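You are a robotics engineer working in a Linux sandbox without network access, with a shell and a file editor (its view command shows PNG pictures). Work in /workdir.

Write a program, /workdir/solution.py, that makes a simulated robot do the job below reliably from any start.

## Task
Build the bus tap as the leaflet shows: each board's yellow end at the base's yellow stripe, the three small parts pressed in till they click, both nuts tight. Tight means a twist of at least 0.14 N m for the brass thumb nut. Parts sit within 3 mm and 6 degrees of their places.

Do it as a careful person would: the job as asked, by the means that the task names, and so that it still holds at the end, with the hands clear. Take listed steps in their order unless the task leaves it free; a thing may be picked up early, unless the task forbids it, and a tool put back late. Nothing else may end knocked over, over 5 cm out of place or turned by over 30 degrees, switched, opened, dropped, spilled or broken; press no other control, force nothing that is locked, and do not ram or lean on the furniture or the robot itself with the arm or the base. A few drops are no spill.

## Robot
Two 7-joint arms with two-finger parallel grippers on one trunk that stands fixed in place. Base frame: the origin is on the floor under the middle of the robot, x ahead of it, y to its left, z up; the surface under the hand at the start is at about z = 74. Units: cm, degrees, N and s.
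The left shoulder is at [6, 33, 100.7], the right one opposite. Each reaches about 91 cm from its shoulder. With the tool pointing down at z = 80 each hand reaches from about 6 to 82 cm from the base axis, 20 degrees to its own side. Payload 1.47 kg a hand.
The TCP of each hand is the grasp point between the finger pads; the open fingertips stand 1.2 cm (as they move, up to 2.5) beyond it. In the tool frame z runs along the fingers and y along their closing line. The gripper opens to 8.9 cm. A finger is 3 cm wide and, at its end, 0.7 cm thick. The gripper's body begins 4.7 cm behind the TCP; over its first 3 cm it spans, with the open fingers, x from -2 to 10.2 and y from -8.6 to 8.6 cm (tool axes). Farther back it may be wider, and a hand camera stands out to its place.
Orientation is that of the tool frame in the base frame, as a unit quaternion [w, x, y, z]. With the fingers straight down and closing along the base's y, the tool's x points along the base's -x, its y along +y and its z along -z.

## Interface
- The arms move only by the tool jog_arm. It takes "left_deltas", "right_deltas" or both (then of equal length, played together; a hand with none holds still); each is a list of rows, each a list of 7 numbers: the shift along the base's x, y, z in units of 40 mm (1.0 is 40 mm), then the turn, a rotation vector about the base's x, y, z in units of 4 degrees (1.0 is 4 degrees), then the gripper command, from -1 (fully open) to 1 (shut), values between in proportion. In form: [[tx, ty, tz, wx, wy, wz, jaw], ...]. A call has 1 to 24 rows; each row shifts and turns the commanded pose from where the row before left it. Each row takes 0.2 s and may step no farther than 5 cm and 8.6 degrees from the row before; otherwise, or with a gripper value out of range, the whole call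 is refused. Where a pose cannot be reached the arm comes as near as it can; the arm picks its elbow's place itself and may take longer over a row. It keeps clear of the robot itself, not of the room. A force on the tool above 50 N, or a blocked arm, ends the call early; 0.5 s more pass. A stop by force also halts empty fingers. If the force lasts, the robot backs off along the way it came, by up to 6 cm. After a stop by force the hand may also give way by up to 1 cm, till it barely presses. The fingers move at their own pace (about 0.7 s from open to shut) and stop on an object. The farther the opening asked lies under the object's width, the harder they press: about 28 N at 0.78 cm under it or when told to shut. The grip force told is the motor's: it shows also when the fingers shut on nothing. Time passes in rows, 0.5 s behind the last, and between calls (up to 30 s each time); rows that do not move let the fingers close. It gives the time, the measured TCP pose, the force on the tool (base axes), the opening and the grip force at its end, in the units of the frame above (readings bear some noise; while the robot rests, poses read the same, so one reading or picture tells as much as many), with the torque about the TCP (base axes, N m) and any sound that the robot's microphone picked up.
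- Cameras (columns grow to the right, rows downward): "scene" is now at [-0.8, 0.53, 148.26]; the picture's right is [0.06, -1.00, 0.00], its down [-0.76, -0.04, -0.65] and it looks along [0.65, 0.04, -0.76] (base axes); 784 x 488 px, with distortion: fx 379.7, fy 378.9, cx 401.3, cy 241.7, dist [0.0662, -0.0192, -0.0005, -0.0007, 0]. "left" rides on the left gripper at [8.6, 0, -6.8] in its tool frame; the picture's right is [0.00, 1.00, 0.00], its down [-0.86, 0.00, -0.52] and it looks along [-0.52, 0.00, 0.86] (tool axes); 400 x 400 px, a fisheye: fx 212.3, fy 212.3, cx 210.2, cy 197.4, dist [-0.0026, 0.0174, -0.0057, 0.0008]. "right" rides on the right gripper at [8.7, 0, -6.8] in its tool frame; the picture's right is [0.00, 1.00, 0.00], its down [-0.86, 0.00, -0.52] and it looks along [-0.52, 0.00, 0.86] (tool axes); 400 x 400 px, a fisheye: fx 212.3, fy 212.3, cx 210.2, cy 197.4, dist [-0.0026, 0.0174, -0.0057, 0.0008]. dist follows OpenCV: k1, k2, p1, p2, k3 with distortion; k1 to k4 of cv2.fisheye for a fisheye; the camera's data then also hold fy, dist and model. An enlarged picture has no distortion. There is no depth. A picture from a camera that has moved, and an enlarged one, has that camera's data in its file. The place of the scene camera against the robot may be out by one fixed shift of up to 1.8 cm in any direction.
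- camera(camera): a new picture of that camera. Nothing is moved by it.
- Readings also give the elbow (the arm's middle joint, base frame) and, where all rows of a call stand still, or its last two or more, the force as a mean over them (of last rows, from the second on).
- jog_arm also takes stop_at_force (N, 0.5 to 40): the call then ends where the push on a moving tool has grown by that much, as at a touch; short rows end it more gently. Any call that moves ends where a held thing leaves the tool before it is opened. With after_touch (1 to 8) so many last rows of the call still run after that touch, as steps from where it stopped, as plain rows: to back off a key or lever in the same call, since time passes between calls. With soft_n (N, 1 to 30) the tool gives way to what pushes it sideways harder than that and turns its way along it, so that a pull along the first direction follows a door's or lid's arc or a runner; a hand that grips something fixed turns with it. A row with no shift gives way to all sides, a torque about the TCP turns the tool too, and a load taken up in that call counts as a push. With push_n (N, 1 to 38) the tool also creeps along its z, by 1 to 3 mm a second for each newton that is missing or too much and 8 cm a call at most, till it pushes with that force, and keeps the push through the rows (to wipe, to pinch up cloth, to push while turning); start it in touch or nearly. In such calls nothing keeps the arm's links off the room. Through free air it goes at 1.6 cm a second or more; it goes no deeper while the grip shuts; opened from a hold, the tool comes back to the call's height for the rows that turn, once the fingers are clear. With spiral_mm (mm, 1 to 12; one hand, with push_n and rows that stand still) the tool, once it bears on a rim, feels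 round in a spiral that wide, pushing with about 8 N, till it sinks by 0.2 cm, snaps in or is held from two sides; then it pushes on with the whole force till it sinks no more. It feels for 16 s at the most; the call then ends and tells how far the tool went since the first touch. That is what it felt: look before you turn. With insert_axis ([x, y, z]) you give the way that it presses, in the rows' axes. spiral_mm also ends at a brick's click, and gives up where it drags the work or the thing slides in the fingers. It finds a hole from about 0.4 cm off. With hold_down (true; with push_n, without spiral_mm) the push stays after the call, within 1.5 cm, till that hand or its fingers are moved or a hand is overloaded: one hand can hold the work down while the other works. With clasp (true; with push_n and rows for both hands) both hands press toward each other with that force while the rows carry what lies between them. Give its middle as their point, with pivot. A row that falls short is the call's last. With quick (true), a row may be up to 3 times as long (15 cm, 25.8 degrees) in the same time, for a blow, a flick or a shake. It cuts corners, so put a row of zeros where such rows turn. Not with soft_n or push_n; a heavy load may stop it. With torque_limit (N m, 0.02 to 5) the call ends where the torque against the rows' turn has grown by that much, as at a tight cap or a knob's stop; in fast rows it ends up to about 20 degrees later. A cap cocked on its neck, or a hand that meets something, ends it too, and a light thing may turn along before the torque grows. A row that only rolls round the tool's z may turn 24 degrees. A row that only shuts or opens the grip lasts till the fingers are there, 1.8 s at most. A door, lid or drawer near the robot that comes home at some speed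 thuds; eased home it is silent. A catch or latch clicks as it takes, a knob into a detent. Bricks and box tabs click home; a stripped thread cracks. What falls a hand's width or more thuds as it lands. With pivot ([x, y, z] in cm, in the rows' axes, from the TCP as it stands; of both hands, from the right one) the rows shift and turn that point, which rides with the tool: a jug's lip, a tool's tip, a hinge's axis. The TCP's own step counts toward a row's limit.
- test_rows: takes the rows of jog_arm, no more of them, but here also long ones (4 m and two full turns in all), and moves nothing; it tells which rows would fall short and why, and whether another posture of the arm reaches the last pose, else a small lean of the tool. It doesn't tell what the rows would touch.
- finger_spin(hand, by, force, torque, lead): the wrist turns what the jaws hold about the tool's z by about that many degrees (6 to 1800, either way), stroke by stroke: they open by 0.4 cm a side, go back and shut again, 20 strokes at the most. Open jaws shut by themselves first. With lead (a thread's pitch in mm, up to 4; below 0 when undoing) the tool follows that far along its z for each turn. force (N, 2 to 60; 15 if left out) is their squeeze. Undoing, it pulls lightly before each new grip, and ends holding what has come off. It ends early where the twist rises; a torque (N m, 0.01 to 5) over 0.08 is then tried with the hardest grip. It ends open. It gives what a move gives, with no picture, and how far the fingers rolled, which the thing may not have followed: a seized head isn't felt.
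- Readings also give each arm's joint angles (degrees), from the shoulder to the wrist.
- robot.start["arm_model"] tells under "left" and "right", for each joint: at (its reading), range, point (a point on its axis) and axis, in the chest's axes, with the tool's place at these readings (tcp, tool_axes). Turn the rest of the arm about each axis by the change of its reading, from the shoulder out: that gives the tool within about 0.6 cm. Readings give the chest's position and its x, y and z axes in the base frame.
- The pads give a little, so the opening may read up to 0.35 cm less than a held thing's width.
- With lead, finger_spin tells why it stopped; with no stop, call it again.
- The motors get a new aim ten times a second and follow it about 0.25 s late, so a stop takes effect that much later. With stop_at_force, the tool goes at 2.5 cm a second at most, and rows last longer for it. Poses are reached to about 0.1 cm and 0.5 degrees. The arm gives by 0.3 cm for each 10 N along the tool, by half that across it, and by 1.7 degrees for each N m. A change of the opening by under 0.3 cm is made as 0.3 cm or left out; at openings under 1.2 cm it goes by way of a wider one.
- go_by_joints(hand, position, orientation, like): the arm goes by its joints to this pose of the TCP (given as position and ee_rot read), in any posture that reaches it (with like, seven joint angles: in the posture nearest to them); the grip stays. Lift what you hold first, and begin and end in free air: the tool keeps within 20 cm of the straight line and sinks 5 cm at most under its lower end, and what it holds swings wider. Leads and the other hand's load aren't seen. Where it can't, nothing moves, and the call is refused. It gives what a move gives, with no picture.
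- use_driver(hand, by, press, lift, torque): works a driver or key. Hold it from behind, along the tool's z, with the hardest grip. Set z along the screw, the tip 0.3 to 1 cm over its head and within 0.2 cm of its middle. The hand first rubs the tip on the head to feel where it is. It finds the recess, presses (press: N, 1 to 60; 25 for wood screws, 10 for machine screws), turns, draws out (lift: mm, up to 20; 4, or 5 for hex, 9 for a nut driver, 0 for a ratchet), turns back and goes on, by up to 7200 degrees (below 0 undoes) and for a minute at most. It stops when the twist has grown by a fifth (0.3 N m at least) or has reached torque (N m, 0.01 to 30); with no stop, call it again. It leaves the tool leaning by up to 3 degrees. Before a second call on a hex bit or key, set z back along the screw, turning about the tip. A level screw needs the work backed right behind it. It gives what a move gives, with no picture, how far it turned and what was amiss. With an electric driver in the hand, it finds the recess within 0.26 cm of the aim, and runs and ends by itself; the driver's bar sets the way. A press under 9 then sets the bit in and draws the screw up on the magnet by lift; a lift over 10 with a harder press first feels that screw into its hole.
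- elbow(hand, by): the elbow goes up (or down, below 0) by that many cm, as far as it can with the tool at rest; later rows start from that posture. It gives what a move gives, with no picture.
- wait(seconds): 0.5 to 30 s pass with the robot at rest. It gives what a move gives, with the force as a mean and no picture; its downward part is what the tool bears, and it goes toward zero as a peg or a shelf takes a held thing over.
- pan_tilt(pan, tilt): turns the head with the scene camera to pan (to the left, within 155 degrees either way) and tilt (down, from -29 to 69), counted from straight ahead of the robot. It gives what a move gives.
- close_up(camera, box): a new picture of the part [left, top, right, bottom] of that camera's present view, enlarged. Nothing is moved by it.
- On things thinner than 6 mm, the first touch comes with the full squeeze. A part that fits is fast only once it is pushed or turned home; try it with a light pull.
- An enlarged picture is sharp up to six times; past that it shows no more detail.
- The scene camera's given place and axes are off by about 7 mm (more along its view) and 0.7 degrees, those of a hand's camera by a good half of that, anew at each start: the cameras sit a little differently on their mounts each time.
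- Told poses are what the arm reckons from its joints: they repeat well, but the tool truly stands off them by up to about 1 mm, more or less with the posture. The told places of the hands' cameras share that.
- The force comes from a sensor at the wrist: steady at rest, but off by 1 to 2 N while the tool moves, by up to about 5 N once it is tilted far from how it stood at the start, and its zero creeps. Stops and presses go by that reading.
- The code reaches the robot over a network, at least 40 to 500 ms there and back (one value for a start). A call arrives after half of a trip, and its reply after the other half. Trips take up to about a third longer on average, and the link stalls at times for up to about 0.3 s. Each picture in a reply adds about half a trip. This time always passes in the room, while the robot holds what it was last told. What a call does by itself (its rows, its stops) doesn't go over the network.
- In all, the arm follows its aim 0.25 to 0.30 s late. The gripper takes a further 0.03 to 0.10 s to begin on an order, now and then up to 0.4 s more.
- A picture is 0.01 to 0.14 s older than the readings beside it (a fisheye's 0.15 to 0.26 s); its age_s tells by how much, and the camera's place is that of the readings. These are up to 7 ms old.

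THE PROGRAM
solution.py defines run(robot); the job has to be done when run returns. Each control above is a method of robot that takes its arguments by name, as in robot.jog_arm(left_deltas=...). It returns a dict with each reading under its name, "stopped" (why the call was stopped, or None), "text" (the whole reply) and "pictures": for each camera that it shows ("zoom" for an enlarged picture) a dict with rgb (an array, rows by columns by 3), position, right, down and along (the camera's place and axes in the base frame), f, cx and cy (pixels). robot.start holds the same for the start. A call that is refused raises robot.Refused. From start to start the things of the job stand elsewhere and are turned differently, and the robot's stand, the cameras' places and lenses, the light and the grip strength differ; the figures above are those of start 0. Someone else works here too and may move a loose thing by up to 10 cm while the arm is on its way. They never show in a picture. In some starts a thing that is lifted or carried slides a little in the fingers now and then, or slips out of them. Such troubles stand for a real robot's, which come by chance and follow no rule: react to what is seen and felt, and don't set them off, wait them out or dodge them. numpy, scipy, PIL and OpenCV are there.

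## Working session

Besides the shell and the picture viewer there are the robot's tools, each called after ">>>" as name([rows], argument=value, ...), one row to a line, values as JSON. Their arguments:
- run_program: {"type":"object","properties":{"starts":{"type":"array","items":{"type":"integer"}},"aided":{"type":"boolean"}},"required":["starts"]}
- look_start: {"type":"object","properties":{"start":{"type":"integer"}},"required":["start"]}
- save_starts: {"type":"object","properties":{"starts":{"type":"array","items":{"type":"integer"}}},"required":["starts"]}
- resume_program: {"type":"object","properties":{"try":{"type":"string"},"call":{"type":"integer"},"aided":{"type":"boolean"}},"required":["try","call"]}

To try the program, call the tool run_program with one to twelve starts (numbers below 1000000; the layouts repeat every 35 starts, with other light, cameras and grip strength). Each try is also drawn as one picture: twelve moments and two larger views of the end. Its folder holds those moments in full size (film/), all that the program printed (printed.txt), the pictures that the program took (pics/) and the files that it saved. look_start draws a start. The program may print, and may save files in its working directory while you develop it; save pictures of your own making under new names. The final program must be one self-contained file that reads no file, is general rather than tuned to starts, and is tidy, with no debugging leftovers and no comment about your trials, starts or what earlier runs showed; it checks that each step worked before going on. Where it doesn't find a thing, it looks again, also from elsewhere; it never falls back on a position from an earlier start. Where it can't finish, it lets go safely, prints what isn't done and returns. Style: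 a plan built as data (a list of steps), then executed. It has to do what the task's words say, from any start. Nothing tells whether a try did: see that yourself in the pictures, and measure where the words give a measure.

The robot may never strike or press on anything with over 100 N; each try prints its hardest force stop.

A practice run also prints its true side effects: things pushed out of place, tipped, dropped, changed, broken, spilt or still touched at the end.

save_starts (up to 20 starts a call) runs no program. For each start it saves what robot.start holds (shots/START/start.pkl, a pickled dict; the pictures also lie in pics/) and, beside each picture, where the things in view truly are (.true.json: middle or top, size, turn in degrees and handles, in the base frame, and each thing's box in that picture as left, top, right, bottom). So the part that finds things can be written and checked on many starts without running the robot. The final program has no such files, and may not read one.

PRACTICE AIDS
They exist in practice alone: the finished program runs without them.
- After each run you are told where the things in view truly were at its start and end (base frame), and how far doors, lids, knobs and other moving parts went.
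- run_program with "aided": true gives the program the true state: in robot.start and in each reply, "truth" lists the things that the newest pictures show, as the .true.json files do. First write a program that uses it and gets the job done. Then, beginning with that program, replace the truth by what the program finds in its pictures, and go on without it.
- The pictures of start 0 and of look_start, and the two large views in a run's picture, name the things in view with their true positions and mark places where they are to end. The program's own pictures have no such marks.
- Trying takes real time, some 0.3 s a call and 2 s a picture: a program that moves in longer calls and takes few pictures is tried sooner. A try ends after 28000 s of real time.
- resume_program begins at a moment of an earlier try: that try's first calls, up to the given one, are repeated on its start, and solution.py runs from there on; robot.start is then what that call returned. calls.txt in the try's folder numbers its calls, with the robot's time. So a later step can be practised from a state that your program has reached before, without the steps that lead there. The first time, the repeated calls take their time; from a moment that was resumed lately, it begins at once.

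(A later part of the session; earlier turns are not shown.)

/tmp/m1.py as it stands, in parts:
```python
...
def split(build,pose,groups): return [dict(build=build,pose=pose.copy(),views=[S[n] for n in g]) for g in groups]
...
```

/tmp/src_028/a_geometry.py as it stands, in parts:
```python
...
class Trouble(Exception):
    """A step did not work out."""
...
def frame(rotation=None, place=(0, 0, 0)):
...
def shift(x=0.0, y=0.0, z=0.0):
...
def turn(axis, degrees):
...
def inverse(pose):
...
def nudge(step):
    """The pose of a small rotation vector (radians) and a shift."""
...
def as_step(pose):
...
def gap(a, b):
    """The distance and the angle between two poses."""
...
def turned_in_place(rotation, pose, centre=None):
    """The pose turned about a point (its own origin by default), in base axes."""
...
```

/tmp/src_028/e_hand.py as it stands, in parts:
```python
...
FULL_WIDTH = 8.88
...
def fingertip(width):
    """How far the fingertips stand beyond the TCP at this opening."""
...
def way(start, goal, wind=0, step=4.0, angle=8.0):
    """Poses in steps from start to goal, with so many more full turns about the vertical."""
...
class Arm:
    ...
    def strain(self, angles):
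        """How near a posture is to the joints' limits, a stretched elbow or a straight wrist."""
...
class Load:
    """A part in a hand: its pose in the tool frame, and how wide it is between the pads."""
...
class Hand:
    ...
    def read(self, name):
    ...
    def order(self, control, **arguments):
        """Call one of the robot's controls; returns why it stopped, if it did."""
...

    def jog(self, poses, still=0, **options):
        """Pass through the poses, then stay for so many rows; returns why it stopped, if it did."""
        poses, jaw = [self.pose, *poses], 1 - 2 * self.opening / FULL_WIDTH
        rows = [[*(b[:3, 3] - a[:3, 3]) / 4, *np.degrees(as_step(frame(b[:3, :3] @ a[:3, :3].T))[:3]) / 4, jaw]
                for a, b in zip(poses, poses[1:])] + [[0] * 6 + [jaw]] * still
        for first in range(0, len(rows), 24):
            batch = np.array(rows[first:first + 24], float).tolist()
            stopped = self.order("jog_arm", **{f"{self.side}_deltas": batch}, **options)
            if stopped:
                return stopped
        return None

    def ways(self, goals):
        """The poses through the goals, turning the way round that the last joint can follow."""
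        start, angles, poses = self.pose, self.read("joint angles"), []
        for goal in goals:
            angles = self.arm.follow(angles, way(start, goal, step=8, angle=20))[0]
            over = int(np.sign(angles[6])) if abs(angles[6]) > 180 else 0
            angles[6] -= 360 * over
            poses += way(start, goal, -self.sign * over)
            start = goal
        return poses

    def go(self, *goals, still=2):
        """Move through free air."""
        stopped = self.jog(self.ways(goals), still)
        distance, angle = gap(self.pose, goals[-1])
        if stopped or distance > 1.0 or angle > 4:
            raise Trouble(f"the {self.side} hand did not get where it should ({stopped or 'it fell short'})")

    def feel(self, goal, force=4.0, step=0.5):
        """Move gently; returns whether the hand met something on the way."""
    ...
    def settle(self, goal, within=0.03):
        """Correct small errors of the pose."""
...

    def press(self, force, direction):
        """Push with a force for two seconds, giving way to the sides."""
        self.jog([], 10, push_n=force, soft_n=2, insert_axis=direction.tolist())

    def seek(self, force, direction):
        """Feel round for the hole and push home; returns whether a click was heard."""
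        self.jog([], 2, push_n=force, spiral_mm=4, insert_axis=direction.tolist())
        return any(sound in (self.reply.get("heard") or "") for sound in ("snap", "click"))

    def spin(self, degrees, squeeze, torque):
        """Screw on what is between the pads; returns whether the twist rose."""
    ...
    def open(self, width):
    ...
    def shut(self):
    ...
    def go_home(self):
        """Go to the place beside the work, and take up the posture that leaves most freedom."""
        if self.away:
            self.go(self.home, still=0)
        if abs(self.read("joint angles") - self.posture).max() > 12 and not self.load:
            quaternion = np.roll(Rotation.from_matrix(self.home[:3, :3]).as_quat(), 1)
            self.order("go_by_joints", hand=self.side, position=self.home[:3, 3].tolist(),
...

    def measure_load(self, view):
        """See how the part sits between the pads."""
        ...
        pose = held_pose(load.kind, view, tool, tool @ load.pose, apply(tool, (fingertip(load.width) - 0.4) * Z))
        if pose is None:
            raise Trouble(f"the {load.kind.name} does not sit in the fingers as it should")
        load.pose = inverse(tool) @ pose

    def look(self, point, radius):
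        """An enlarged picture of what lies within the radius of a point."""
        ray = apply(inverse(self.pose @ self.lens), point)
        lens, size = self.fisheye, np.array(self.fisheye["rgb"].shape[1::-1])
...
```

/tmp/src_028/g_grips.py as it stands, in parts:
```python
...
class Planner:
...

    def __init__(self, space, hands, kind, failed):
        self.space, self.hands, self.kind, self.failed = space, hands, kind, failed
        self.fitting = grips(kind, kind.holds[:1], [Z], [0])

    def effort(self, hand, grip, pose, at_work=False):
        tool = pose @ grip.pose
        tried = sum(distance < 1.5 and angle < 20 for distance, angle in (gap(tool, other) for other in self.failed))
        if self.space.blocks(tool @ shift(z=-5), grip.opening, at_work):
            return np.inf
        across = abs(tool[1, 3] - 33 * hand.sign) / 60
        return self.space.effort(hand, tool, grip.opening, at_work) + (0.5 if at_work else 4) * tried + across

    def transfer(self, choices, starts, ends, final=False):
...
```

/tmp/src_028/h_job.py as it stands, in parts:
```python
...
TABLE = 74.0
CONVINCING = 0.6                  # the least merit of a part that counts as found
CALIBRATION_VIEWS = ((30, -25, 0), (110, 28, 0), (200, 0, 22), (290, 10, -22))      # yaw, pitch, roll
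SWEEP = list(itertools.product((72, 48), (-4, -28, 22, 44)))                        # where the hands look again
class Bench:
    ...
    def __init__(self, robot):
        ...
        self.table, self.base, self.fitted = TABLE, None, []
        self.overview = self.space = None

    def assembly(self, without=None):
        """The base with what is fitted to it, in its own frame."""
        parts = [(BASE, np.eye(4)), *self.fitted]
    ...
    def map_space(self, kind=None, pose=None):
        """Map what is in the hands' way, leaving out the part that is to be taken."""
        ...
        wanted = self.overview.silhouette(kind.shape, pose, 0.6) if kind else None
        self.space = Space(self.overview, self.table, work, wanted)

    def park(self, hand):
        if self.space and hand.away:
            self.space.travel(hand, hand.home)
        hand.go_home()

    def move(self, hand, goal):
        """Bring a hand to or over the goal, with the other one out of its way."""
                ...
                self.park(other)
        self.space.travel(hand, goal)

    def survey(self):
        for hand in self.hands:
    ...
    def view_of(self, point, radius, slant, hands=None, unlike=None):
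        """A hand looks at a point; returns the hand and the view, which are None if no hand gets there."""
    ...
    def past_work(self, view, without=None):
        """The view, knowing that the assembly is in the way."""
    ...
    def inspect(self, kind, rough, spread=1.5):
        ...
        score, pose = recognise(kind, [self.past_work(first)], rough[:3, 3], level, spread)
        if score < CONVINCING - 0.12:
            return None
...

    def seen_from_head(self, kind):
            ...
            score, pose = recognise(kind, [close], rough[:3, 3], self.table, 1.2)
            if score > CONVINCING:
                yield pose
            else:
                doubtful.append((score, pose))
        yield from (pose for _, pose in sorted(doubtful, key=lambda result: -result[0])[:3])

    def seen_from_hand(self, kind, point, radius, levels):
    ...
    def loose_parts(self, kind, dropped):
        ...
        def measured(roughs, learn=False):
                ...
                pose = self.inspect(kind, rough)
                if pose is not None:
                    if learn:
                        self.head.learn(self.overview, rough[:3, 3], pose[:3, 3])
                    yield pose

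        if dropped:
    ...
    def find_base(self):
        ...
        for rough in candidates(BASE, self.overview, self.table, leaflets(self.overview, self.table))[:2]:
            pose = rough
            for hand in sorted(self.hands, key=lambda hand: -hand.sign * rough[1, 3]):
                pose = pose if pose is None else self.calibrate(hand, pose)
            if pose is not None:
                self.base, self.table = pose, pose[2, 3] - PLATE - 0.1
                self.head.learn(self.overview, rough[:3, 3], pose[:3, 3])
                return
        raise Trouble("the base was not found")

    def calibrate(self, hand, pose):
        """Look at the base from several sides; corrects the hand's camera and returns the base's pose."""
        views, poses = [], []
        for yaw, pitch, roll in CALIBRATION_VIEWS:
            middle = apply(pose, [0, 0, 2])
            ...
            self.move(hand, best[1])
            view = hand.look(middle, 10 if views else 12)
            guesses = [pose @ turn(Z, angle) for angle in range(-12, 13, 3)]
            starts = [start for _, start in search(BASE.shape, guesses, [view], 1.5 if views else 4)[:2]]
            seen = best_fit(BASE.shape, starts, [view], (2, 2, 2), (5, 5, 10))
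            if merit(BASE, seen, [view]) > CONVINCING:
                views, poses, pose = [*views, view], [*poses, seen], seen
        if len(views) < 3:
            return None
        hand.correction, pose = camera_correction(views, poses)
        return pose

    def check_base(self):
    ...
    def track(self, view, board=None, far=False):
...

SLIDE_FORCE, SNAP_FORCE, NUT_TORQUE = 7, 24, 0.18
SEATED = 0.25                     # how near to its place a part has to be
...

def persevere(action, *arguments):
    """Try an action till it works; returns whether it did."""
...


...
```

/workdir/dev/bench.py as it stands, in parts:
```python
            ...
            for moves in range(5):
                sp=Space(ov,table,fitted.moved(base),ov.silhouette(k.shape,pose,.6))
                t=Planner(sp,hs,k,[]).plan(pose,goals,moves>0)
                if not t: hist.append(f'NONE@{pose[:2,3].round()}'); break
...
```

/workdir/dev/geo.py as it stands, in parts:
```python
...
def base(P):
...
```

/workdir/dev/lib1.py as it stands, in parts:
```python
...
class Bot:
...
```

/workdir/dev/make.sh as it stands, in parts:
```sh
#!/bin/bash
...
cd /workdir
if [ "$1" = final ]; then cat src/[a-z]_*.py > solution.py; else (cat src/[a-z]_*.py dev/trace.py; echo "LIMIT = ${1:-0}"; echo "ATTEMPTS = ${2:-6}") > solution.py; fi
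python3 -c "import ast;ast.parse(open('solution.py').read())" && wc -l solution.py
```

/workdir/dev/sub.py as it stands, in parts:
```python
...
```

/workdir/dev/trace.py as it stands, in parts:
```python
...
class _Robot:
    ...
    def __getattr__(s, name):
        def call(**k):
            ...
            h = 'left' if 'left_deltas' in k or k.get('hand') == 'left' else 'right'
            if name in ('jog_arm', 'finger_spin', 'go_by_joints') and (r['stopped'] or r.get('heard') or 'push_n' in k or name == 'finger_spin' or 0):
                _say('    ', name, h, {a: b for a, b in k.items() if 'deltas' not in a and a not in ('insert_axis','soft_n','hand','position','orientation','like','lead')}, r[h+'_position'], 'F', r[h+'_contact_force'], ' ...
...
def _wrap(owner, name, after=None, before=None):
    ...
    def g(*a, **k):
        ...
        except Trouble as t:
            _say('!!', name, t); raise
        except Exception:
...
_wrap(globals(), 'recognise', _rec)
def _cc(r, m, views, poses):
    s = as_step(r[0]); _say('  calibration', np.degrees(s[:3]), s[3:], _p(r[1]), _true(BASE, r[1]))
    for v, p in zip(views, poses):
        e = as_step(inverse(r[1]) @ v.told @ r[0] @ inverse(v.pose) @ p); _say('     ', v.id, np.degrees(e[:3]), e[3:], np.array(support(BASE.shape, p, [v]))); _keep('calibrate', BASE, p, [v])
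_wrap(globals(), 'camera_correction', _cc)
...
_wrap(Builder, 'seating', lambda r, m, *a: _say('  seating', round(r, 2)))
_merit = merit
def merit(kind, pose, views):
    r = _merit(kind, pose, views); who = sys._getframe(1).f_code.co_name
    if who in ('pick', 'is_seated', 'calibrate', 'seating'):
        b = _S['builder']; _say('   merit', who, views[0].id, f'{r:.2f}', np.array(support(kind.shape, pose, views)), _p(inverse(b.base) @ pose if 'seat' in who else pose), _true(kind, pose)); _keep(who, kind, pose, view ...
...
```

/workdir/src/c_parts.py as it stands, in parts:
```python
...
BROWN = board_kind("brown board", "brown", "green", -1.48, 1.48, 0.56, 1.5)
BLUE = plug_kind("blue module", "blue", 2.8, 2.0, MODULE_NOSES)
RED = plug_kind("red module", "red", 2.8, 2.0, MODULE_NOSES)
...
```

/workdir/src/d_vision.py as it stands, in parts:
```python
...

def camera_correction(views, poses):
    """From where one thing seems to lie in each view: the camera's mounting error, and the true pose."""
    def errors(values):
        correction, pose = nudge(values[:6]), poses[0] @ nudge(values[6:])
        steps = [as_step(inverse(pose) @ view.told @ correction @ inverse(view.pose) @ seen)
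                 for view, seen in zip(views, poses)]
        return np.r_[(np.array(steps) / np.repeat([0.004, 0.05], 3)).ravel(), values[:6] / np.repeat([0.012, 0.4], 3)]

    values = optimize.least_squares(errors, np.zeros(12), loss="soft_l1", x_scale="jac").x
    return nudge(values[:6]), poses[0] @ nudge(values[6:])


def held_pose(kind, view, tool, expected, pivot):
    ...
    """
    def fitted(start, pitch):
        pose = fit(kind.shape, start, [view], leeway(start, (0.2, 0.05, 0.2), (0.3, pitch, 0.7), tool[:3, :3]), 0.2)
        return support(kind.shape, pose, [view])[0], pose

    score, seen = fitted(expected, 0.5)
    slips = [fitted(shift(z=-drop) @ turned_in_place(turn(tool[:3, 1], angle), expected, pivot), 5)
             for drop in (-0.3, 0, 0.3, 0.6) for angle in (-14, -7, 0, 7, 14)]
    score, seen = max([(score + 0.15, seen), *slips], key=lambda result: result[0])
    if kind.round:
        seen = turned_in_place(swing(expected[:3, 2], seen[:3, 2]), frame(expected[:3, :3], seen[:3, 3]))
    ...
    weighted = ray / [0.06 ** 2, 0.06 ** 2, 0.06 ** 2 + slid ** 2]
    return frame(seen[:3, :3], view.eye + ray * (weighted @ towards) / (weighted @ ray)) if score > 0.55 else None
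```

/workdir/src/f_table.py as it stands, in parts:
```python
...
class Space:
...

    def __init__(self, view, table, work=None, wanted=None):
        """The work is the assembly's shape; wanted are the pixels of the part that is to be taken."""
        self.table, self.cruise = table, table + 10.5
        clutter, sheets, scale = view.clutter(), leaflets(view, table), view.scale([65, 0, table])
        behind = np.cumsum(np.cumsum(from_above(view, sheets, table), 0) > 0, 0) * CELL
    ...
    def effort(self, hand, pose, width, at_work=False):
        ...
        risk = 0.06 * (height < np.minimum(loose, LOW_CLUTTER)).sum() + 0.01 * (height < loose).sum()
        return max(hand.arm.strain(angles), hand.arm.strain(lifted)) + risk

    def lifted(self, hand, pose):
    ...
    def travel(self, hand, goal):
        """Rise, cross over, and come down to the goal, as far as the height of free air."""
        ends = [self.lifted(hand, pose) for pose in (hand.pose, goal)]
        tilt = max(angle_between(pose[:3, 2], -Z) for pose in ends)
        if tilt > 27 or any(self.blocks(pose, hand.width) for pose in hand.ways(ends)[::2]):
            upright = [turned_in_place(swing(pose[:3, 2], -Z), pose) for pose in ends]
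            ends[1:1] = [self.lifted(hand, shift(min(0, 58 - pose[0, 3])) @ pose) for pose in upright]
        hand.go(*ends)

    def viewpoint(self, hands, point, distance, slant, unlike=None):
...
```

```bash
cd /workdir; cat > /tmp/e3.py <<'EOF'
exec(open('/workdir/dev/sub.py').read())
# ---- vision
sub('src/d_vision.py','''def camera_correction(views, poses):
    """From where one thing seems to lie in each view: the camera's mounting error, and the true pose."""
    def errors(values):
        correction, pose = nudge(values[:6]), poses[0] @ nudge(values[6:])
        steps = [as_step(inverse(pose) @ view.told @ correction @ inverse(view.pose) @ seen)
                 for view, seen in zip(views, poses)]
        return np.r_[(np.array(steps) / np.repeat([0.004, 0.05], 3)).ravel(), values[:6] / np.repeat([0.012, 0.4], 3)]

    values = optimize.least_squares(errors, np.zeros(12), loss="soft_l1", x_scale="jac").x
    return nudge(values[:6]), poses[0] @ nudge(values[6:])
''','''def camera_correction(sightings, height=None):
    """From where one thing seems to lie in each view: the camera's mounting error, and the true pose."""
    first = sightings[0][1]

    def errors(values):
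        correction, pose = nudge(values[:6]), first @ nudge(values[6:])
        steps = [as_step(inverse(pose) @ view.told @ correction @ inverse(view.pose) @ seen)
                 for view, seen in sightings]
        return np.r_[(steps / np.repeat([0.004, 0.05], 3)).ravel(), values[:6] / np.repeat([0.012, 0.4], 3),
                     0 if height is None else (pose[2, 3] - height) / 0.01]

    values = optimize.least_squares(errors, np.zeros(12), loss="soft_l1", x_scale="jac").x
    return nudge(values[:6]), first @ nudge(values[6:])
''')
sub('src/d_vision.py','''    def fitted(start, pitch):
        pose = fit(kind.shape, start, [view], leeway(start, (0.2, 0.05, 0.2), (0.3, pitch, 0.7), tool[:3, :3]), 0.2)
        return support(kind.shape, pose, [view])[0], pose

    score, seen = fitted(expected, 0.5)
    slips = [fitted(shift(z=-drop) @ turned_in_place(turn(tool[:3, 1], angle), expected, pivot), 5)
             for drop in (-0.3, 0, 0.3, 0.6) for angle in (-14, -7, 0, 7, 14)]
    score, seen = max([(score + 0.15, seen), *slips], key=lambda result: result[0])
''','''    def fitted(drop, angle):
        start = shift(z=-drop) @ turned_in_place(turn(tool[:3, 1], angle), expected, pivot)
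        belief = leeway(start, (0.2, 0.05, 0.2), (0.3, 4 if angle else 0.4, 0.7), tool[:3, :3])
        pose = fit(kind.shape, start, [view], belief, 0.2)
        likely = (0.05 if drop else 0.15) if not angle else (-0.05 if gap(pose, expected)[1] > 4 else -1)
        return support(kind.shape, pose, [view])[0] + likely, pose

    score, seen = max(itertools.starmap(fitted, itertools.product((-0.3, 0, 0.3, 0.6), (-16, -8, 0, 8, 16))),
                      key=lambda result: result[0])
''')
sub('src/d_vision.py','if score > 0.55 else None','if score > 0.5 else None')
# ---- hand
sub('src/e_hand.py','''    def jog(self, poses, still=0, **options):
        """Pass through the poses, then stay for so many rows; returns why it stopped, if it did."""
        poses, jaw = [self.pose, *poses], 1 - 2 * self.opening / FULL_WIDTH
        rows = [[*(b[:3, 3] - a[:3, 3]) / 4, *np.degrees(as_step(frame(b[:3, :3] @ a[:3, :3].T))[:3]) / 4, jaw]
                for a, b in zip(poses, poses[1:])] + [[0] * 6 + [jaw]] * still
        for first in range(0, len(rows), 24):
            batch = np.array(rows[first:first + 24], float).tolist()
            stopped = self.order("jog_arm", **{f"{self.side}_deltas": batch}, **options)
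            if stopped:
                return stopped
        return None

    def ways(self, goals):
        """The poses through the goals, turning the way round that the last joint can follow."""
        start, angles, poses = self.pose, self.read("joint angles"), []
        for goal in goals:
            angles = self.arm.follow(angles, way(start, goal, step=8, angle=20))[0]
            over = int(np.sign(angles[6])) if abs(angles[6]) > 180 else 0
            angles[6] -= 360 * over
            poses += way(start, goal, -self.sign * over)
            start = goal
        return poses

    def go(self, *goals, still=2):
        """Move through free air."""
        stopped = self.jog(self.ways(goals), still)
        distance, angle = gap(self.pose, goals[-1])
        if stopped or distance > 1.0 or angle > 4:
            raise Trouble(f"the {self.side} hand did not get where it should ({stopped or 'it fell short'})")
''','''    def rows(self, poses, still=0):
        poses, jaw = [self.pose, *poses], 1 - 2 * self.opening / FULL_WIDTH
        rows = [[*(b[:3, 3] - a[:3, 3]) / 4, *np.degrees(as_step(frame(b[:3, :3] @ a[:3, :3].T))[:3]) / 4, jaw]
                for a, b in zip(poses, poses[1:])]
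        return np.array(rows + [[0] * 6 + [jaw]] * still, float).tolist()

    def jog(self, poses, still=0, **options):
        """Pass through the poses, then stay for so many rows; returns why it stopped, if it did."""
        rows = self.rows(poses, still)
        for first in range(0, len(rows), 24):
            stopped = self.order("jog_arm", **{f"{self.side}_deltas": rows[first:first + 24]}, **options)
            if stopped:
                return stopped
        return None

    def reaches(self, poses):
        """Whether the robot expects to pass through the poses."""
        rows = self.rows(poses[::-(1 + len(poses) // 24)][::-1])
        return "fall short" not in self.robot.test_rows(**{f"{self.side}_deltas": rows})["text"]

    def route(self, goals, limit=180):
        """The poses through the goals, turning the way round that keeps the last joint within the limit."""
        start, angles, poses = self.pose, self.read("joint angles"), []
        for goal in goals:
            angles = self.arm.follow(angles, way(start, goal, step=8, angle=20))[0]
            over = int(np.sign(angles[6])) if abs(angles[6]) > limit else 0
            angles[6] -= 360 * over
            poses += way(start, goal, -self.sign * over)
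            start = goal
        return poses

    def follow(self, poses):
        """Move through free air."""
        stopped = self.jog(poses, 2)
        distance, angle = gap(self.pose, poses[-1])
        if stopped or distance > 1.0 or angle > 4:
            raise Trouble(f"the {self.side} hand did not get where it should ({stopped or 'it fell short'})")

    def go(self, goal):
        self.follow(way(self.pose, goal))
''')
sub('src/e_hand.py','''    def press(self, force, direction):
        """Push with a force for two seconds, giving way to the sides."""
        self.jog([], 10, push_n=force, soft_n=2, insert_axis=direction.tolist())

    def seek(self, force, direction):
        """Feel round for the hole and push home; returns whether a click was heard."""
        self.jog([], 2, push_n=force, spiral_mm=4, insert_axis=direction.tolist())
        return any(sound in (self.reply.get("heard") or "") for sound in ("snap", "click"))
''','''    def push(self, force, direction, rows, **options):
        """Push with a force for so many rows; returns whether a click was heard."""
        self.jog([], rows, push_n=force, insert_axis=direction.tolist(), **options)
        return any(sound in (self.reply.get("heard") or "") for sound in ("snap", "click"))

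    def press(self, force, direction):
        """Push straight, giving way to the sides."""
        return self.push(force, direction, 10, soft_n=2)

    def seek(self, force, direction):
        """Feel round for the hole, then push."""
        return self.push(force, direction, 2, spiral_mm=4)
''')
sub('src/e_hand.py','''        if self.away:
            self.go(self.home, still=0)
        if abs(self.read("joint angles") - self.posture).max() > 12 and not self.load:
''','''        if self.away:
            self.jog(self.route([self.home]))
        if self.away or abs(self.read("joint angles") - self.posture).max() > 12:
''')
# ---- space
sub('src/f_table.py','''    def __init__(self, view, table, work=None, wanted=None):
        """The work is the assembly's shape; wanted are the pixels of the part that is to be taken."""
        self.table, self.cruise = table, table + 10.5
''','''    def __init__(self, view, table, shunned, work=None, wanted=None):
        """Shunned tool poses led to trouble; work is the assembly; wanted are the pixels of a part to be taken."""
        self.table, self.cruise, self.shunned = table, table + 10.5, shunned
''')
sub('src/f_table.py','''        return max(hand.arm.strain(angles), hand.arm.strain(lifted)) + risk
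''','''        risk += 2.5 * sum(np.hypot(*(inverse(pose) @ other)[:2, 3]) < 1.5 and gap(pose, other)[1] < 20
                          for other in self.shunned)
        return max(hand.arm.strain(angles), hand.arm.strain(lifted)) + risk
''')
sub('src/f_table.py','''        """Rise, cross over, and come down to the goal, as far as the height of free air."""
''','''        """Rise, cross over, and come down to the goal, as far as the height of free air; False if it can't."""
''')
sub('src/f_table.py','hand.ways(ends)[::2]','hand.route(ends)[::2]')
sub('src/f_table.py','''        hand.go(*ends)
''','''        route = next(filter(hand.reaches, (hand.route(ends, limit) for limit in (180, 140, 220))), None)
        if route:
            hand.follow(route)
        return bool(route)
''')
# ---- planner
sub('src/g_grips.py','''    def __init__(self, space, hands, kind, failed):
        self.space, self.hands, self.kind, self.failed = space, hands, kind, failed
''','''    def __init__(self, space, hands, kind):
        self.space, self.hands, self.kind = space, hands, kind
''')
sub('src/g_grips.py','''        tried = sum(distance < 1.5 and angle < 20 for distance, angle in (gap(tool, other) for other in self.failed))
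        if self.space.blocks(tool @ shift(z=-5), grip.opening, at_work):
            return np.inf
        across = abs(tool[1, 3] - 33 * hand.sign) / 60
        return self.space.effort(hand, tool, grip.opening, at_work) + (0.5 if at_work else 4) * tried + across
''','''        if self.space.blocks(tool @ shift(z=-5), grip.opening, at_work):
            return np.inf
        return self.space.effort(hand, tool, grip.opening, at_work) + abs(tool[1, 3] - 33 * hand.sign) / 60
''')
EOF
python3 /tmp/e3.py; grep -n "ledge" src/*.py
```

```text
src/c_parts.py:121:    ledge: float = 0.0               # how high over its underside the fingertips have to stay
src/c_parts.py:150:    return Kind(name, board_shape(colour), noticed_by, ((Y, *block), (X, *block)), ledge=BOARD + 0.05)
src/g_grips.py:27:            room = [0.4 + (tip @ up + kind.height(up) - kind.ledge - TIP_CLEARANCE - 0.4 - 1.1 * abs(across @ up))
src/h_job.py:116:            deck = max([0] + [pose[2, 3] + BOARD for other, pose in self.fitted if other.ledge])
```

```bash
cd /workdir; cat > /tmp/e4.py <<'EOF'
exec(open('/workdir/dev/sub.py').read())
sub('src/e_hand.py','''        if self.away:
            self.jog(self.route([self.home]))
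''','''        if self.away and self.jog(self.route([self.home])):
            raise Trouble(f"the {self.side} hand was stopped on its way")
''')
f='src/h_job.py'
sub(f,'''CONVINCING = 0.6                  # the least merit of a part that counts as found
''','''PLAUSIBLE, CONVINCING = 0.5, 0.65         # the least merits of a part that is expected, and of one that is sought
''')
sub(f,'''        self.overview = self.space = None
''','''        self.overview = self.space = None
        self.shunned = []             # tool poses that led to trouble
        self.mirages = []             # kinds and places that a hand's look did not bear out
''')
sub(f,'Space(self.overview, self.table, work, wanted)','Space(self.overview, self.table, self.shunned, work, wanted)')
sub(f,'''        if self.space and hand.away:
            self.space.travel(hand, hand.home)
''','''        if self.space and hand.away and not self.space.travel(hand, hand.home):
            hand.go(self.space.lifted(hand, hand.pose))
''')
sub(f,'''        self.space.travel(hand, goal)

''','''        if not self.space.travel(hand, goal):
            self.park(hand)
            if not self.space.travel(hand, goal):
                self.shunned.append(goal)
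                raise Trouble(f"the {hand.side} hand finds no way to where it should go")

''')
sub(f,'if score < CONVINCING - 0.12:','if score < PLAUSIBLE:')
sub(f,'''            if score > CONVINCING:
                yield pose
            else:
                doubtful.append((score, pose))
        yield from (pose for _, pose in sorted(doubtful, key=lambda result: -result[0])[:3])
''','''            if (abs(apply(inverse(self.base), pose[:3, 3])[:2]) < [7.5, 4.5]).all():
                continue
            if score > CONVINCING and not any(other is kind and np.linalg.norm(place - pose[:3, 3]) < 3
                                              for other, place in self.mirages):
                yield pose
            else:
                doubtful.append((score, pose))
        yield from (pose for _, pose in sorted(doubtful, key=lambda result: -result[0])[:4])
''')
sub(f,'''                if pose is not None:
                    if learn:
                        self.head.learn(self.overview, rough[:3, 3], pose[:3, 3])
                    yield pose
''','''                if pose is None:
                    self.mirages.append((kind, rough[:3, 3]))
                    continue
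                if learn:
                    self.head.learn(self.overview, rough[:3, 3], pose[:3, 3])
                yield pose
''')
sub(f,'if other.ledge])','if other in BOARDS])')
sub('src/c_parts.py','BLUE = plug_kind(','BOARDS = BLACK, GREEN, BROWN\nBLUE = plug_kind(')
sub(f,'''            pose = rough
            for hand in sorted(self.hands, key=lambda hand: -hand.sign * rough[1, 3]):
                pose = pose if pose is None else self.calibrate(hand, pose)
            if pose is not None:
                self.base, self.table = pose, pose[2, 3] - PLATE - 0.1
                self.head.learn(self.overview, rough[:3, 3], pose[:3, 3])
                return
        raise Trouble("the base was not found")

    def calibrate(self, hand, pose):
        """Look at the base from several sides; corrects the hand's camera and returns the base's pose."""
        views, poses = [], []
''','''            near, far = sorted(self.hands, key=lambda hand: -hand.sign * rough[1, 3])
            first = self.sight_base(near, rough)
            second = self.sight_base(far, first[-1][1]) if len(first) >= 3 else []
            if len(second) >= 3:
                height = np.mean([camera_correction(sightings)[1][2, 3] for sightings in (first, second)])
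                far.correction, _ = camera_correction(second, height)
                near.correction, self.base = camera_correction(first, height)
                self.table = height - PLATE - 0.1
                self.head.learn(self.overview, rough[:3, 3], self.base[:3, 3])
                return
        raise Trouble("the base was not found")

    def sight_base(self, hand, pose):
        """Look at the base from several sides; returns the views, each with the pose that it shows."""
        sightings = []
''')
sub(f,'view = hand.look(middle, 10 if views else 12)','view = hand.look(middle, 10 if sightings else 12)')
sub(f,'1.5 if views else 4)','1.5 if sightings else 4)')
sub(f,'''                views, poses, pose = [*views, view], [*poses, seen], seen
        if len(views) < 3:
            return None
        hand.correction, pose = camera_correction(views, poses)
        return pose
''','''                sightings.append((view, seen))
                pose = seen
        return sightings
''')
s=open(f).read()
a=s.index('SLIDE_FORCE, SNAP_FORCE'); b=s.index('def persevere')
new='''SLIDE_FORCE, SNAP_FORCE, NUT_TORQUE = 7, 24, 0.2
SEATED, AT_RIM, ON_THREAD = 0.25, 0.42, 0.7      # how high over its seat the tool stands, by touch
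ATTEMPTS = 6


@dataclass
class Step:
    """An action on a part, the part's place on the base, and the board that it plugs into."""
    action: object
    kind: Kind
    place: tuple
    board: Kind = None
    attempts: int = 0


class Builder(Bench):
    """Fetches and fits the parts."""

    @property
    def down(self):
        return -self.base[:3, 2]

    def approach(self, hand, tool, opening):
        """Bring the open fingers in line with a grip, a little short of it."""
        before = tool @ shift(z=-5)
        hand.open(opening)
        self.move(hand, before)
        if hand.feel(before, step=1.0):
            self.shunned.append(tool)
            raise Trouble(f"the {hand.side} hand met something on its way down")

    def pick(self, transfer, kind):
        """Take the part, after a last look at it."""
        hand, grip, start = transfer.hand, transfer.grip, transfer.start
        self.approach(hand, start @ grip.pose, grip.opening)
        view = hand.look(start[:3, 3], 0.55 * kind.size + 1.2)
        pose = best_fit(kind.shape, [start], [view], (0.2, 0.2, 0.003), (0.1, 0.1, 2), (0.25,))
        if merit(kind, pose, [view]) < PLAUSIBLE:
            raise Trouble(f"the {kind.name} is no longer where it was")
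        tool = (frame(start[:3, :3], pose[:3, 3]) if kind.round else pose) @ grip.pose
        hand.go(tool @ shift(z=-2.5))
        if hand.feel(tool):
            hand.go(hand.pose @ shift(z=-0.1))
        else:
            hand.settle(tool, 0.06)
        if gap(hand.pose, tool)[0] < 0.4:
            hand.shut()
        if abs(hand.width - grip.width) > 0.35:
            self.shunned += [tool, tool @ turn(Z, 180)]
            hand.open(grip.opening)
            hand.go(hand.pose @ shift(z=-3))
            raise Trouble(f"the fingers did not get hold of the {kind.name}")
        offset = apply(inverse(hand.pose), tool[:3, 3]) * [1, 0, 1]
        hand.load = Load(kind, shift(*offset) @ inverse(grip.pose), grip.width)
        hand.jog(way(hand.pose, shift(z=2.5) @ hand.pose, step=0.7))

    def release(self, hand):
        """Open the fingers a little, and draw them back along the tool."""
        if hand.opening == 0:
            hand.open(hand.width + 0.8)
        hand.jog(way(hand.pose, hand.pose @ shift(z=-3.5), step=0.8), 1)

    def put_down(self, hand, end):
        """Set the held part down so that it rests at the end pose."""
        tool = end @ inverse(hand.load.pose)
        self.move(hand, tool)
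        if not hand.feel(shift(z=0.7) @ tool):
            hand.feel(shift(z=-0.3) @ tool, force=3, step=0.1)
        self.release(hand)

    def free_hands(self):
        """Put down what a hand still holds, where there is room."""
        for hand in self.hands:
            if hand.load:
                self.put_down(hand, Planner(self.space, [hand], hand.load.kind).refuge(hand))
            elif hand.opening == 0:
                self.release(hand)

    def fetch(self, step):
        """Get the part into a hand with the grip that fits it; returns the hand and the part's seat."""
        kind = step.kind
        goals = ways_round(kind, self.base @ shift(*step.place), Z)
        for pose in self.loose_parts(kind, dropped=step.attempts > 1):
            for moves in range(5):
                self.map_space(kind, pose)
                transfer = Planner(self.space, self.hands, kind).plan(pose, goals, moves > 0)
                if not transfer:
                    break
                self.pick(transfer, kind)
                if transfer.final:
                    return transfer.hand, inverse(self.base) @ transfer.end
                self.put_down(transfer.hand, transfer.end)
                pose = self.inspect(kind, transfer.end)
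                if pose is None:
                    raise Trouble(f"the {kind.name} did not come to rest as it should")
        raise Trouble(f"no {kind.name} was found where a hand can take it")

    def straddle(self, step, rise):
        """Put open fingers round a part that sits so high over its seat; returns the hand and its seated pose."""
        hand, grip, tool = Planner(self.space, self.hands, step.kind).in_place(self.base @ shift(*step.place))
        on_base = inverse(self.base) @ tool
        self.approach(hand, tool, grip.opening)
        self.track(hand.look(apply(self.base, 3 * Z), 10), far=True)
        seated = self.base @ on_base
        hand.go(seated @ shift(z=-2.5))
        if hand.feel(seated @ shift(z=-rise)):
            self.shunned.append(tool)
            hand.go(hand.pose @ shift(z=-3))
            raise Trouble(f"the fingers met something beside the {step.kind.name}")
        return hand, seated

    def line_up(self, hand, step, seat, lift):
        """Hold the part just over its seat, by what the hand's camera shows; returns the seated tool pose."""
        load = hand.load

        def over(work, height):
            return work @ shift(z=height) @ seat @ inverse(load.pose)

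        def past_load(view):
            return view.past(load.kind.shape.moved(hand.pose @ load.pose))

        self.move(hand, over(self.base, max(lift, TALL_POST - seat[2, 3]) + 2.5))
        work = self.track(past_load(hand.look(apply(self.base, 3 * Z), 9.5)), far=True)
        for _ in range(4):
            if hand.feel(over(work, lift)):
                hand.go(shift(z=0.5) @ hand.pose)
            view = hand.look(apply(hand.pose, load.pose[:3, 3]), 0.5 * load.kind.size + 3.5)
            hand.measure_load(view)
            work = self.track(past_load(view), step.board)
            distance, angle = gap(hand.pose, over(work, lift))
            if distance < 0.25 and angle < 2:
                hand.settle(over(work, lift))
                return over(work, 0)
        raise Trouble(f"the {load.kind.name} can't be lined up over its place")

    def short_of(self, hand, seated):
        """How far the tool stands over its seated pose."""
        return (seated[:3, 3] - hand.pose[:3, 3]) @ self.down

    def slide_down(self, hand, seated, within):
        """Lower a part down the posts; returns whether it came that near to its seat."""
        for again in (False, True):
            before = np.inf
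            if again:
                hand.seek(SLIDE_FORCE + 2, self.down)
            while within - 0.2 < self.short_of(hand, seated) < before - 0.15:
                before = self.short_of(hand, seated)
                hand.press(SLIDE_FORCE, self.down)
            if self.short_of(hand, seated) < within:
                return True
        return False

    def click_in(self, hand, seated):
        """Press a plug into its socket; returns whether it went home."""
        clicked = hand.press(SLIDE_FORCE, self.down)
        if not clicked and self.short_of(hand, seated) > AT_RIM:
            clicked = hand.seek(SNAP_FORCE, self.down)
        if not clicked and self.short_of(hand, seated) < AT_RIM:
            clicked = hand.press(SNAP_FORCE, self.down) or self.short_of(hand, seated) < SEATED
        return clicked

    def seating(self, step, hands=None):
        """Look at a part's place; returns how high over it the part sits, which is infinite if it isn't there."""
        kind, seat = step.kind, shift(*step.place)
        hand, view = self.view_of(apply(self.base, step.place), 10, 38, hands)
        if not hand:
            raise Trouble("no hand can get a view of the assembly")
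        seat = self.track(view.past(kind.shape.moved(self.base @ seat)), step.board, far=True) @ seat
        view = self.past_work(hand.look(seat[:3, 3], 0.55 * kind.size + 2), without=NUT)
        starts = [seat @ shift(z=rise) for rise in (0, 0.3, 0.6, 0.9)]
        pose = best_fit(kind.shape, starts, [view], (0.03, 0.03, 0.3), (2, 2, 2), (0.25,))
        error = inverse(seat) @ pose
        there = (merit(kind, pose, [view]) > PLAUSIBLE and np.linalg.norm(error[:2, 3]) < 0.25
                 and angle_between(error[:3, 2], Z) < 5 and error[2, 3] > -0.6)
        return max(error[2, 3], 0) if there else np.inf

    def insert(self, step, lift, drive):
        """Fetch a part, line it up at that height and drive it home; returns the hand, which still holds it."""
        hand, seat = self.fetch(step)
        for _ in range(3):
            seated = self.line_up(hand, step, seat, lift)
            if drive(hand, seated):
                return hand
            rise = max(0.3, lift - self.short_of(hand, seated))
            hand.jog(way(hand.pose, shift(*-rise * self.down) @ hand.pose, step=0.4), 1)
        self.shunned.append(seated)
        raise Trouble(f"the {step.kind.name} does not go into its place")

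    def install(self, step, lift, drive, force, within=0.45):
        """Fit a part, let go and check it; one that an earlier attempt has left near its seat is pressed home."""
        rise = self.seating(step) if step.attempts > 1 else np.inf
        if rise > 1.0:
            hand = self.insert(step, lift, drive)
        else:
            hand, _ = self.straddle(step, rise)
            hand.shut()
            hand.press(force, self.down)
        if step.kind is NUT:
            hand.spin(720, 15, 0.07)
        else:
            hand.push(1, self.down, 3)
        self.release(hand)
        if self.seating(step, [hand]) > within:
            raise Trouble(f"the {step.kind.name} is not seated")
        self.fitted.append((step.kind, shift(*step.place)))

    def stack(self, step):
        """Thread a board, a spacer or a nut onto the posts."""
        lift = TALL_POST + 0.4 + step.kind.height(Z) - step.place[2]
        within = ON_THREAD if step.kind is NUT else SEATED
        self.install(step, lift, functools.partial(self.slide_down, within=within), SLIDE_FORCE, within + 0.2)

    def plug_in(self, step):
        self.install(step, 1.1, self.click_in, SNAP_FORCE)

    def tighten(self, step):
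        """Run a nut down its post, then turn it hard with a fresh, deep grip."""
        hand, seated = self.straddle(step, 0.35)
        stopped = any(hand.spin(1080, 15, 0.07) for _ in range(4))
        if stopped:
            hand.feel(shift(*self.short_of(hand, seated) * self.down) @ hand.pose, step=0.1)
        tight = stopped and hand.spin(45, 60, NUT_TORQUE)
        self.release(hand)
        if not tight or self.seating(step, [hand]) > 0.45:
            raise Trouble("the nut is not tight")

    def carry_out(self, step):
        step.attempts += 1
        self.free_hands()
        self.survey()
        self.check_base()
        step.action(self, step)

    def finish(self):
        self.free_hands()
        for hand in self.hands:
            self.park(hand)


def plan():
    """The leaflet's steps."""
    low, middle, top = STANDOFF + np.arange(3) * (BOARD + SPACER)        # the undersides of the three boards
    plug, spacer, nut = SOCKET_TOP + 0.3, BOARD + SPACER / 2, BOARD + 0.7
    return [
        Step(Builder.stack, BLACK, (0, 0, low)),
        Step(Builder.plug_in, BLUE, (-MODULE_X, 0, low + plug), BLACK),
        Step(Builder.plug_in, RED, (MODULE_X, 0, low + plug), BLACK),
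        Step(Builder.stack, BAR, (-POST_X, 0, low + spacer)),
        Step(Builder.stack, BAR, (POST_X, 0, low + spacer)),
        Step(Builder.stack, GREEN, (0, 0, middle)),
        Step(Builder.plug_in, PURPLE, (PURPLE_X, 0, middle + plug), GREEN),
        Step(Builder.stack, BAR, (-POST_X, 0, middle + spacer)),
        Step(Builder.stack, BAR, (POST_X, 0, middle + spacer)),
        Step(Builder.stack, BROWN, (0, 0, top)),
        Step(Builder.stack, NUT, (POST_X, POST_Y, top + nut)),
        Step(Builder.stack, NUT, (-POST_X, -POST_Y, top + nut)),
        Step(Builder.tighten, NUT, (POST_X, POST_Y, top + nut)),
        Step(Builder.tighten, NUT, (-POST_X, -POST_Y, top + nut)),
    ]


'''
open(f,'w').write(s[:a]+new+s[b:])
t='dev/trace.py'
sub(t,'''def _cc(r, m, views, poses):
    s = as_step(r[0]); _say('  calibration', np.degrees(s[:3]), s[3:], _p(r[1]), _true(BASE, r[1]))
    for v, p in zip(views, poses):
''','''def _cc(r, m, sightings, height=None):
    s = as_step(r[0]); _say('  calibration', np.degrees(s[:3]), s[3:], _p(r[1]), _true(BASE, r[1]))
    for v, p in sightings if height else []:
''')
sub(t,"'calibrate', 'seating'):","'sight_base', 'seating'):")
sub(t,'''            if name in ('jog_arm', 'finger_spin', 'go_by_joints') and''','''            if name == 'test_rows' and 'short' in r['text']: _say('    TEST', r['text'][:200])
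            _S['last'] = r.get('text', '')
            if name in ('jog_arm', 'finger_spin', 'go_by_joints') and''')
sub(t,"_say('!!', name, t); raise","_say('!!', name, t, *((_S['last'][:700].replace(chr(10), '; '),) if name == 'follow' else ())); raise")
sub(t,"_merit = merit","_wrap(Hand, 'follow')\n_wrap(Hand, 'open', lambda r, m, hand, w: np.linalg.norm(m[1]) > 4 and _say('      opened', hand.pose[:3, 3] - m[0][:3, 3], m[1], hand.read('contact_force')), lambda hand, w: (hand.pose, hand.read('contact_force')))\n_merit = merit")
sub('dev/bench.py','Space(ov,table,fitted','Space(ov,table,[],fitted'); sub('dev/bench.py','Planner(sp,hs,k,[])','Planner(sp,hs,k)')
EOF
python3 /tmp/e4.py; dev/make.sh 0 4; python3 -m pyflakes solution.py 2>&1 | head; cat > /tmp/c4.py <<'EOF'
exec(open('/workdir/dev/rec.py').read())
for p in sorted(glob.glob('/workdir/runs/02[58]_*/rec.pkl')):
  run=p.split('/')[-2]
  for r in recs(run):
    if r['what']!='load': continue
    view=rview(run,r['views'][0]); kind=KINDS[r['kind']]; tool=r['tool']; expected=tool@r['old']; pivot=apply(tool,(fingertip(r['width'])-.4)*Z)
    q=held_pose(kind,view,tool,expected,pivot)
    if q is None: print(run,r['call'],'None'); continue
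    t,off=truth(dict(r,pose=q)); d=gap(q,expected)
    if d[1]>1.3 or d[0]>.2: print(run,r['call'],kind.name[:5],np.array(d),off,t['tilt'])
EOF
python3 /tmp/c4.py
```

```text
2005 solution.py
python3.13: No module named pyflakes
025_start1 146 blue  [0.063 4.606] [-0.076  0.169  0.101] 3
025_start25 122 red m [0.523 6.598] [ 0.221 -0.111 -0.229] 1
025_start25 145 red m [0.261 0.157] [ 0.043  0.001 -0.092] 1
028_start9 288 purpl [0.278 0.103] [-0.042 -0.185  0.058] 1
```

```bash
cd /workdir; cat > /tmp/c5.py <<'EOF'
exec(open('/workdir/dev/rec.py').read())
run='025_start25'; r=[r for r in recs(run) if r['what']=='load' and r['call']==122][0]
view=rview(run,r['views'][0]); kind=KINDS[r['kind']]; tool=r['tool']; expected=tool@r['old']; pivot=apply(tool,(fingertip(r['width'])-.4)*Z)
ims=[overlay(view,[(kind.shape,expected)],1.3)]; print(show(expected),truth(dict(r,pose=expected)))
for drop in (-.3,0,.3,.6):
  for angle in (-16,-8,0,8,16):
    start = shift(z=-drop) @ turned_in_place(turn(tool[:3, 1], angle), expected, pivot)
    pose = fit(kind.shape, start, [view], leeway(start, (0.2, 0.05, 0.2), (0.3, 4 if angle else 0.4, 0.7), tool[:3, :3]), 0.2)
    s=support(kind.shape, pose, [view])[0]
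    if s>.6: print(drop,angle,round(s,2),np.array(gap(pose,expected)),truth(dict(r,pose=pose))[1])
ims.append(overlay(view,[(kind.shape,held_pose(kind,view,tool,expected,pivot))],1.3)); save(ims,2)
EOF
python3 /tmp/c5.py
```

```text
[36.035 20.841 85.444] [45.27  0.04 -0.17] ({'name': 'red isolator module', 'centre': [36.1, 20.8, 85.7], 'size': [2.8, 2.0, 2.0], 'yaw': 45.0, 'tilt': 1, 'foot_top_z': [84.7, 86.7]}, array([ 0.065, -0.041,  0.266]))
-0.3 -16 0.73 [0.132 2.06 ] [ 0.15  -0.127  0.215]
-0.3 -8 0.79 [0.27  1.455] [ 0.111 -0.118  0.011]
-0.3 0 0.76 [0.262 0.939] [ 0.108 -0.115  0.018]
-0.3 8 0.8 [0.397 3.393] [ 0.085 -0.11  -0.125]
-0.3 16 0.79 [0.558 5.543] [ 0.052 -0.1   -0.289]
0 -16 0.65 [ 0.372 12.299] [ 0.213 -0.134  0.592]
0 -8 0.98 [0.624 6.598] [ 0.384 -0.29   0.741]
0 0 0.75 [0.254 0.927] [ 0.11  -0.115  0.028]
0 8 0.81 [0.145 1.92 ] [ 0.199 -0.086  0.232]
0 16 0.78 [0.138 1.861] [ 0.179 -0.102  0.22 ]
0.3 -16 0.83 [0.145 2.079] [ 0.201 -0.086  0.248]
0.3 -8 0.92 [0.271 1.399] [ 0.198 -0.036  0.03 ]
0.3 0 0.75 [0.509 0.64 ] [ 0.237 -0.145  0.733]
0.3 8 0.79 [0.141 1.937] [ 0.192 -0.093  0.235]
0.6 -16 0.74 [0.534 0.854] [ 0.242 -0.15   0.757]
0.6 -8 0.81 [0.142 2.048] [ 0.196 -0.092  0.252]
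0.6 8 0.66 [0.544 6.477] [ 0.237 -0.143  0.772]
```

View /tmp/g.png

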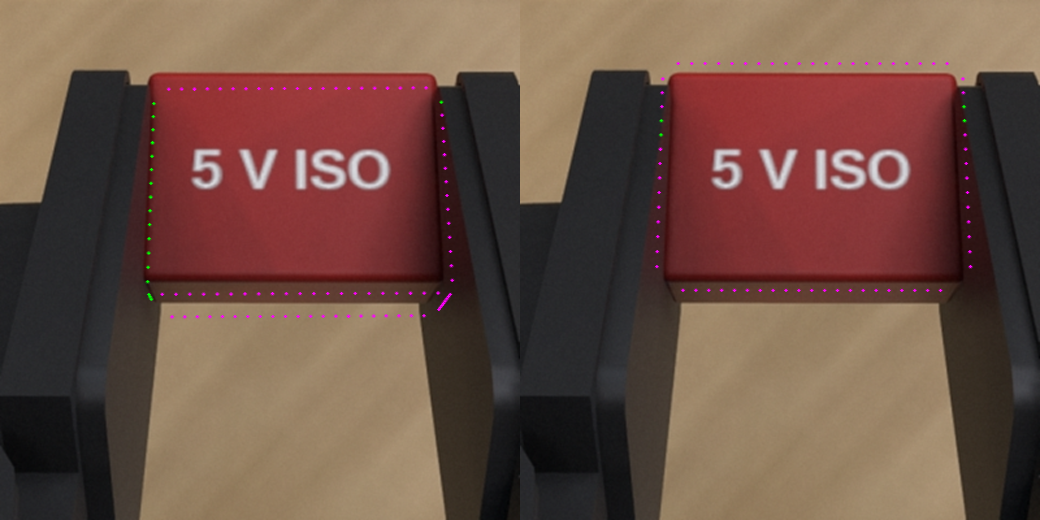

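```bash
cd /workdir; python3 - <<'EOF'
exec(open('/workdir/dev/sub.py').read())
sub('src/d_vision.py','''        return support(kind.shape, pose, [view])[0] + likely, pose
''','''        return support(kind.shape, pose, [view])[0] + likely - 0.2 * gap(pose, start)[0], pose
''')
sub('src/d_vision.py','''        likely = (0.05 if drop else 0.15) if not angle else (-0.05 if gap(pose, expected)[1] > 4 else -1)''','''        likely = (0.1 if drop else 0.2) if not angle else (0 if gap(pose, expected)[1] > 4 else -1)''')
EOF
python3 /tmp/c4.py; dev/make.sh 0 4
```

```text
025_start1 146 blue  [0.063 4.606] [-0.076  0.169  0.101] 3
025_start17 286 red m [ 0.07  10.356] [-0.175  0.162  0.386] 1
025_start25 145 red m [0.261 0.157] [ 0.043  0.001 -0.092] 1
028_start9 288 purpl [0.278 0.103] [-0.042 -0.185  0.058] 1
2005 solution.py
```

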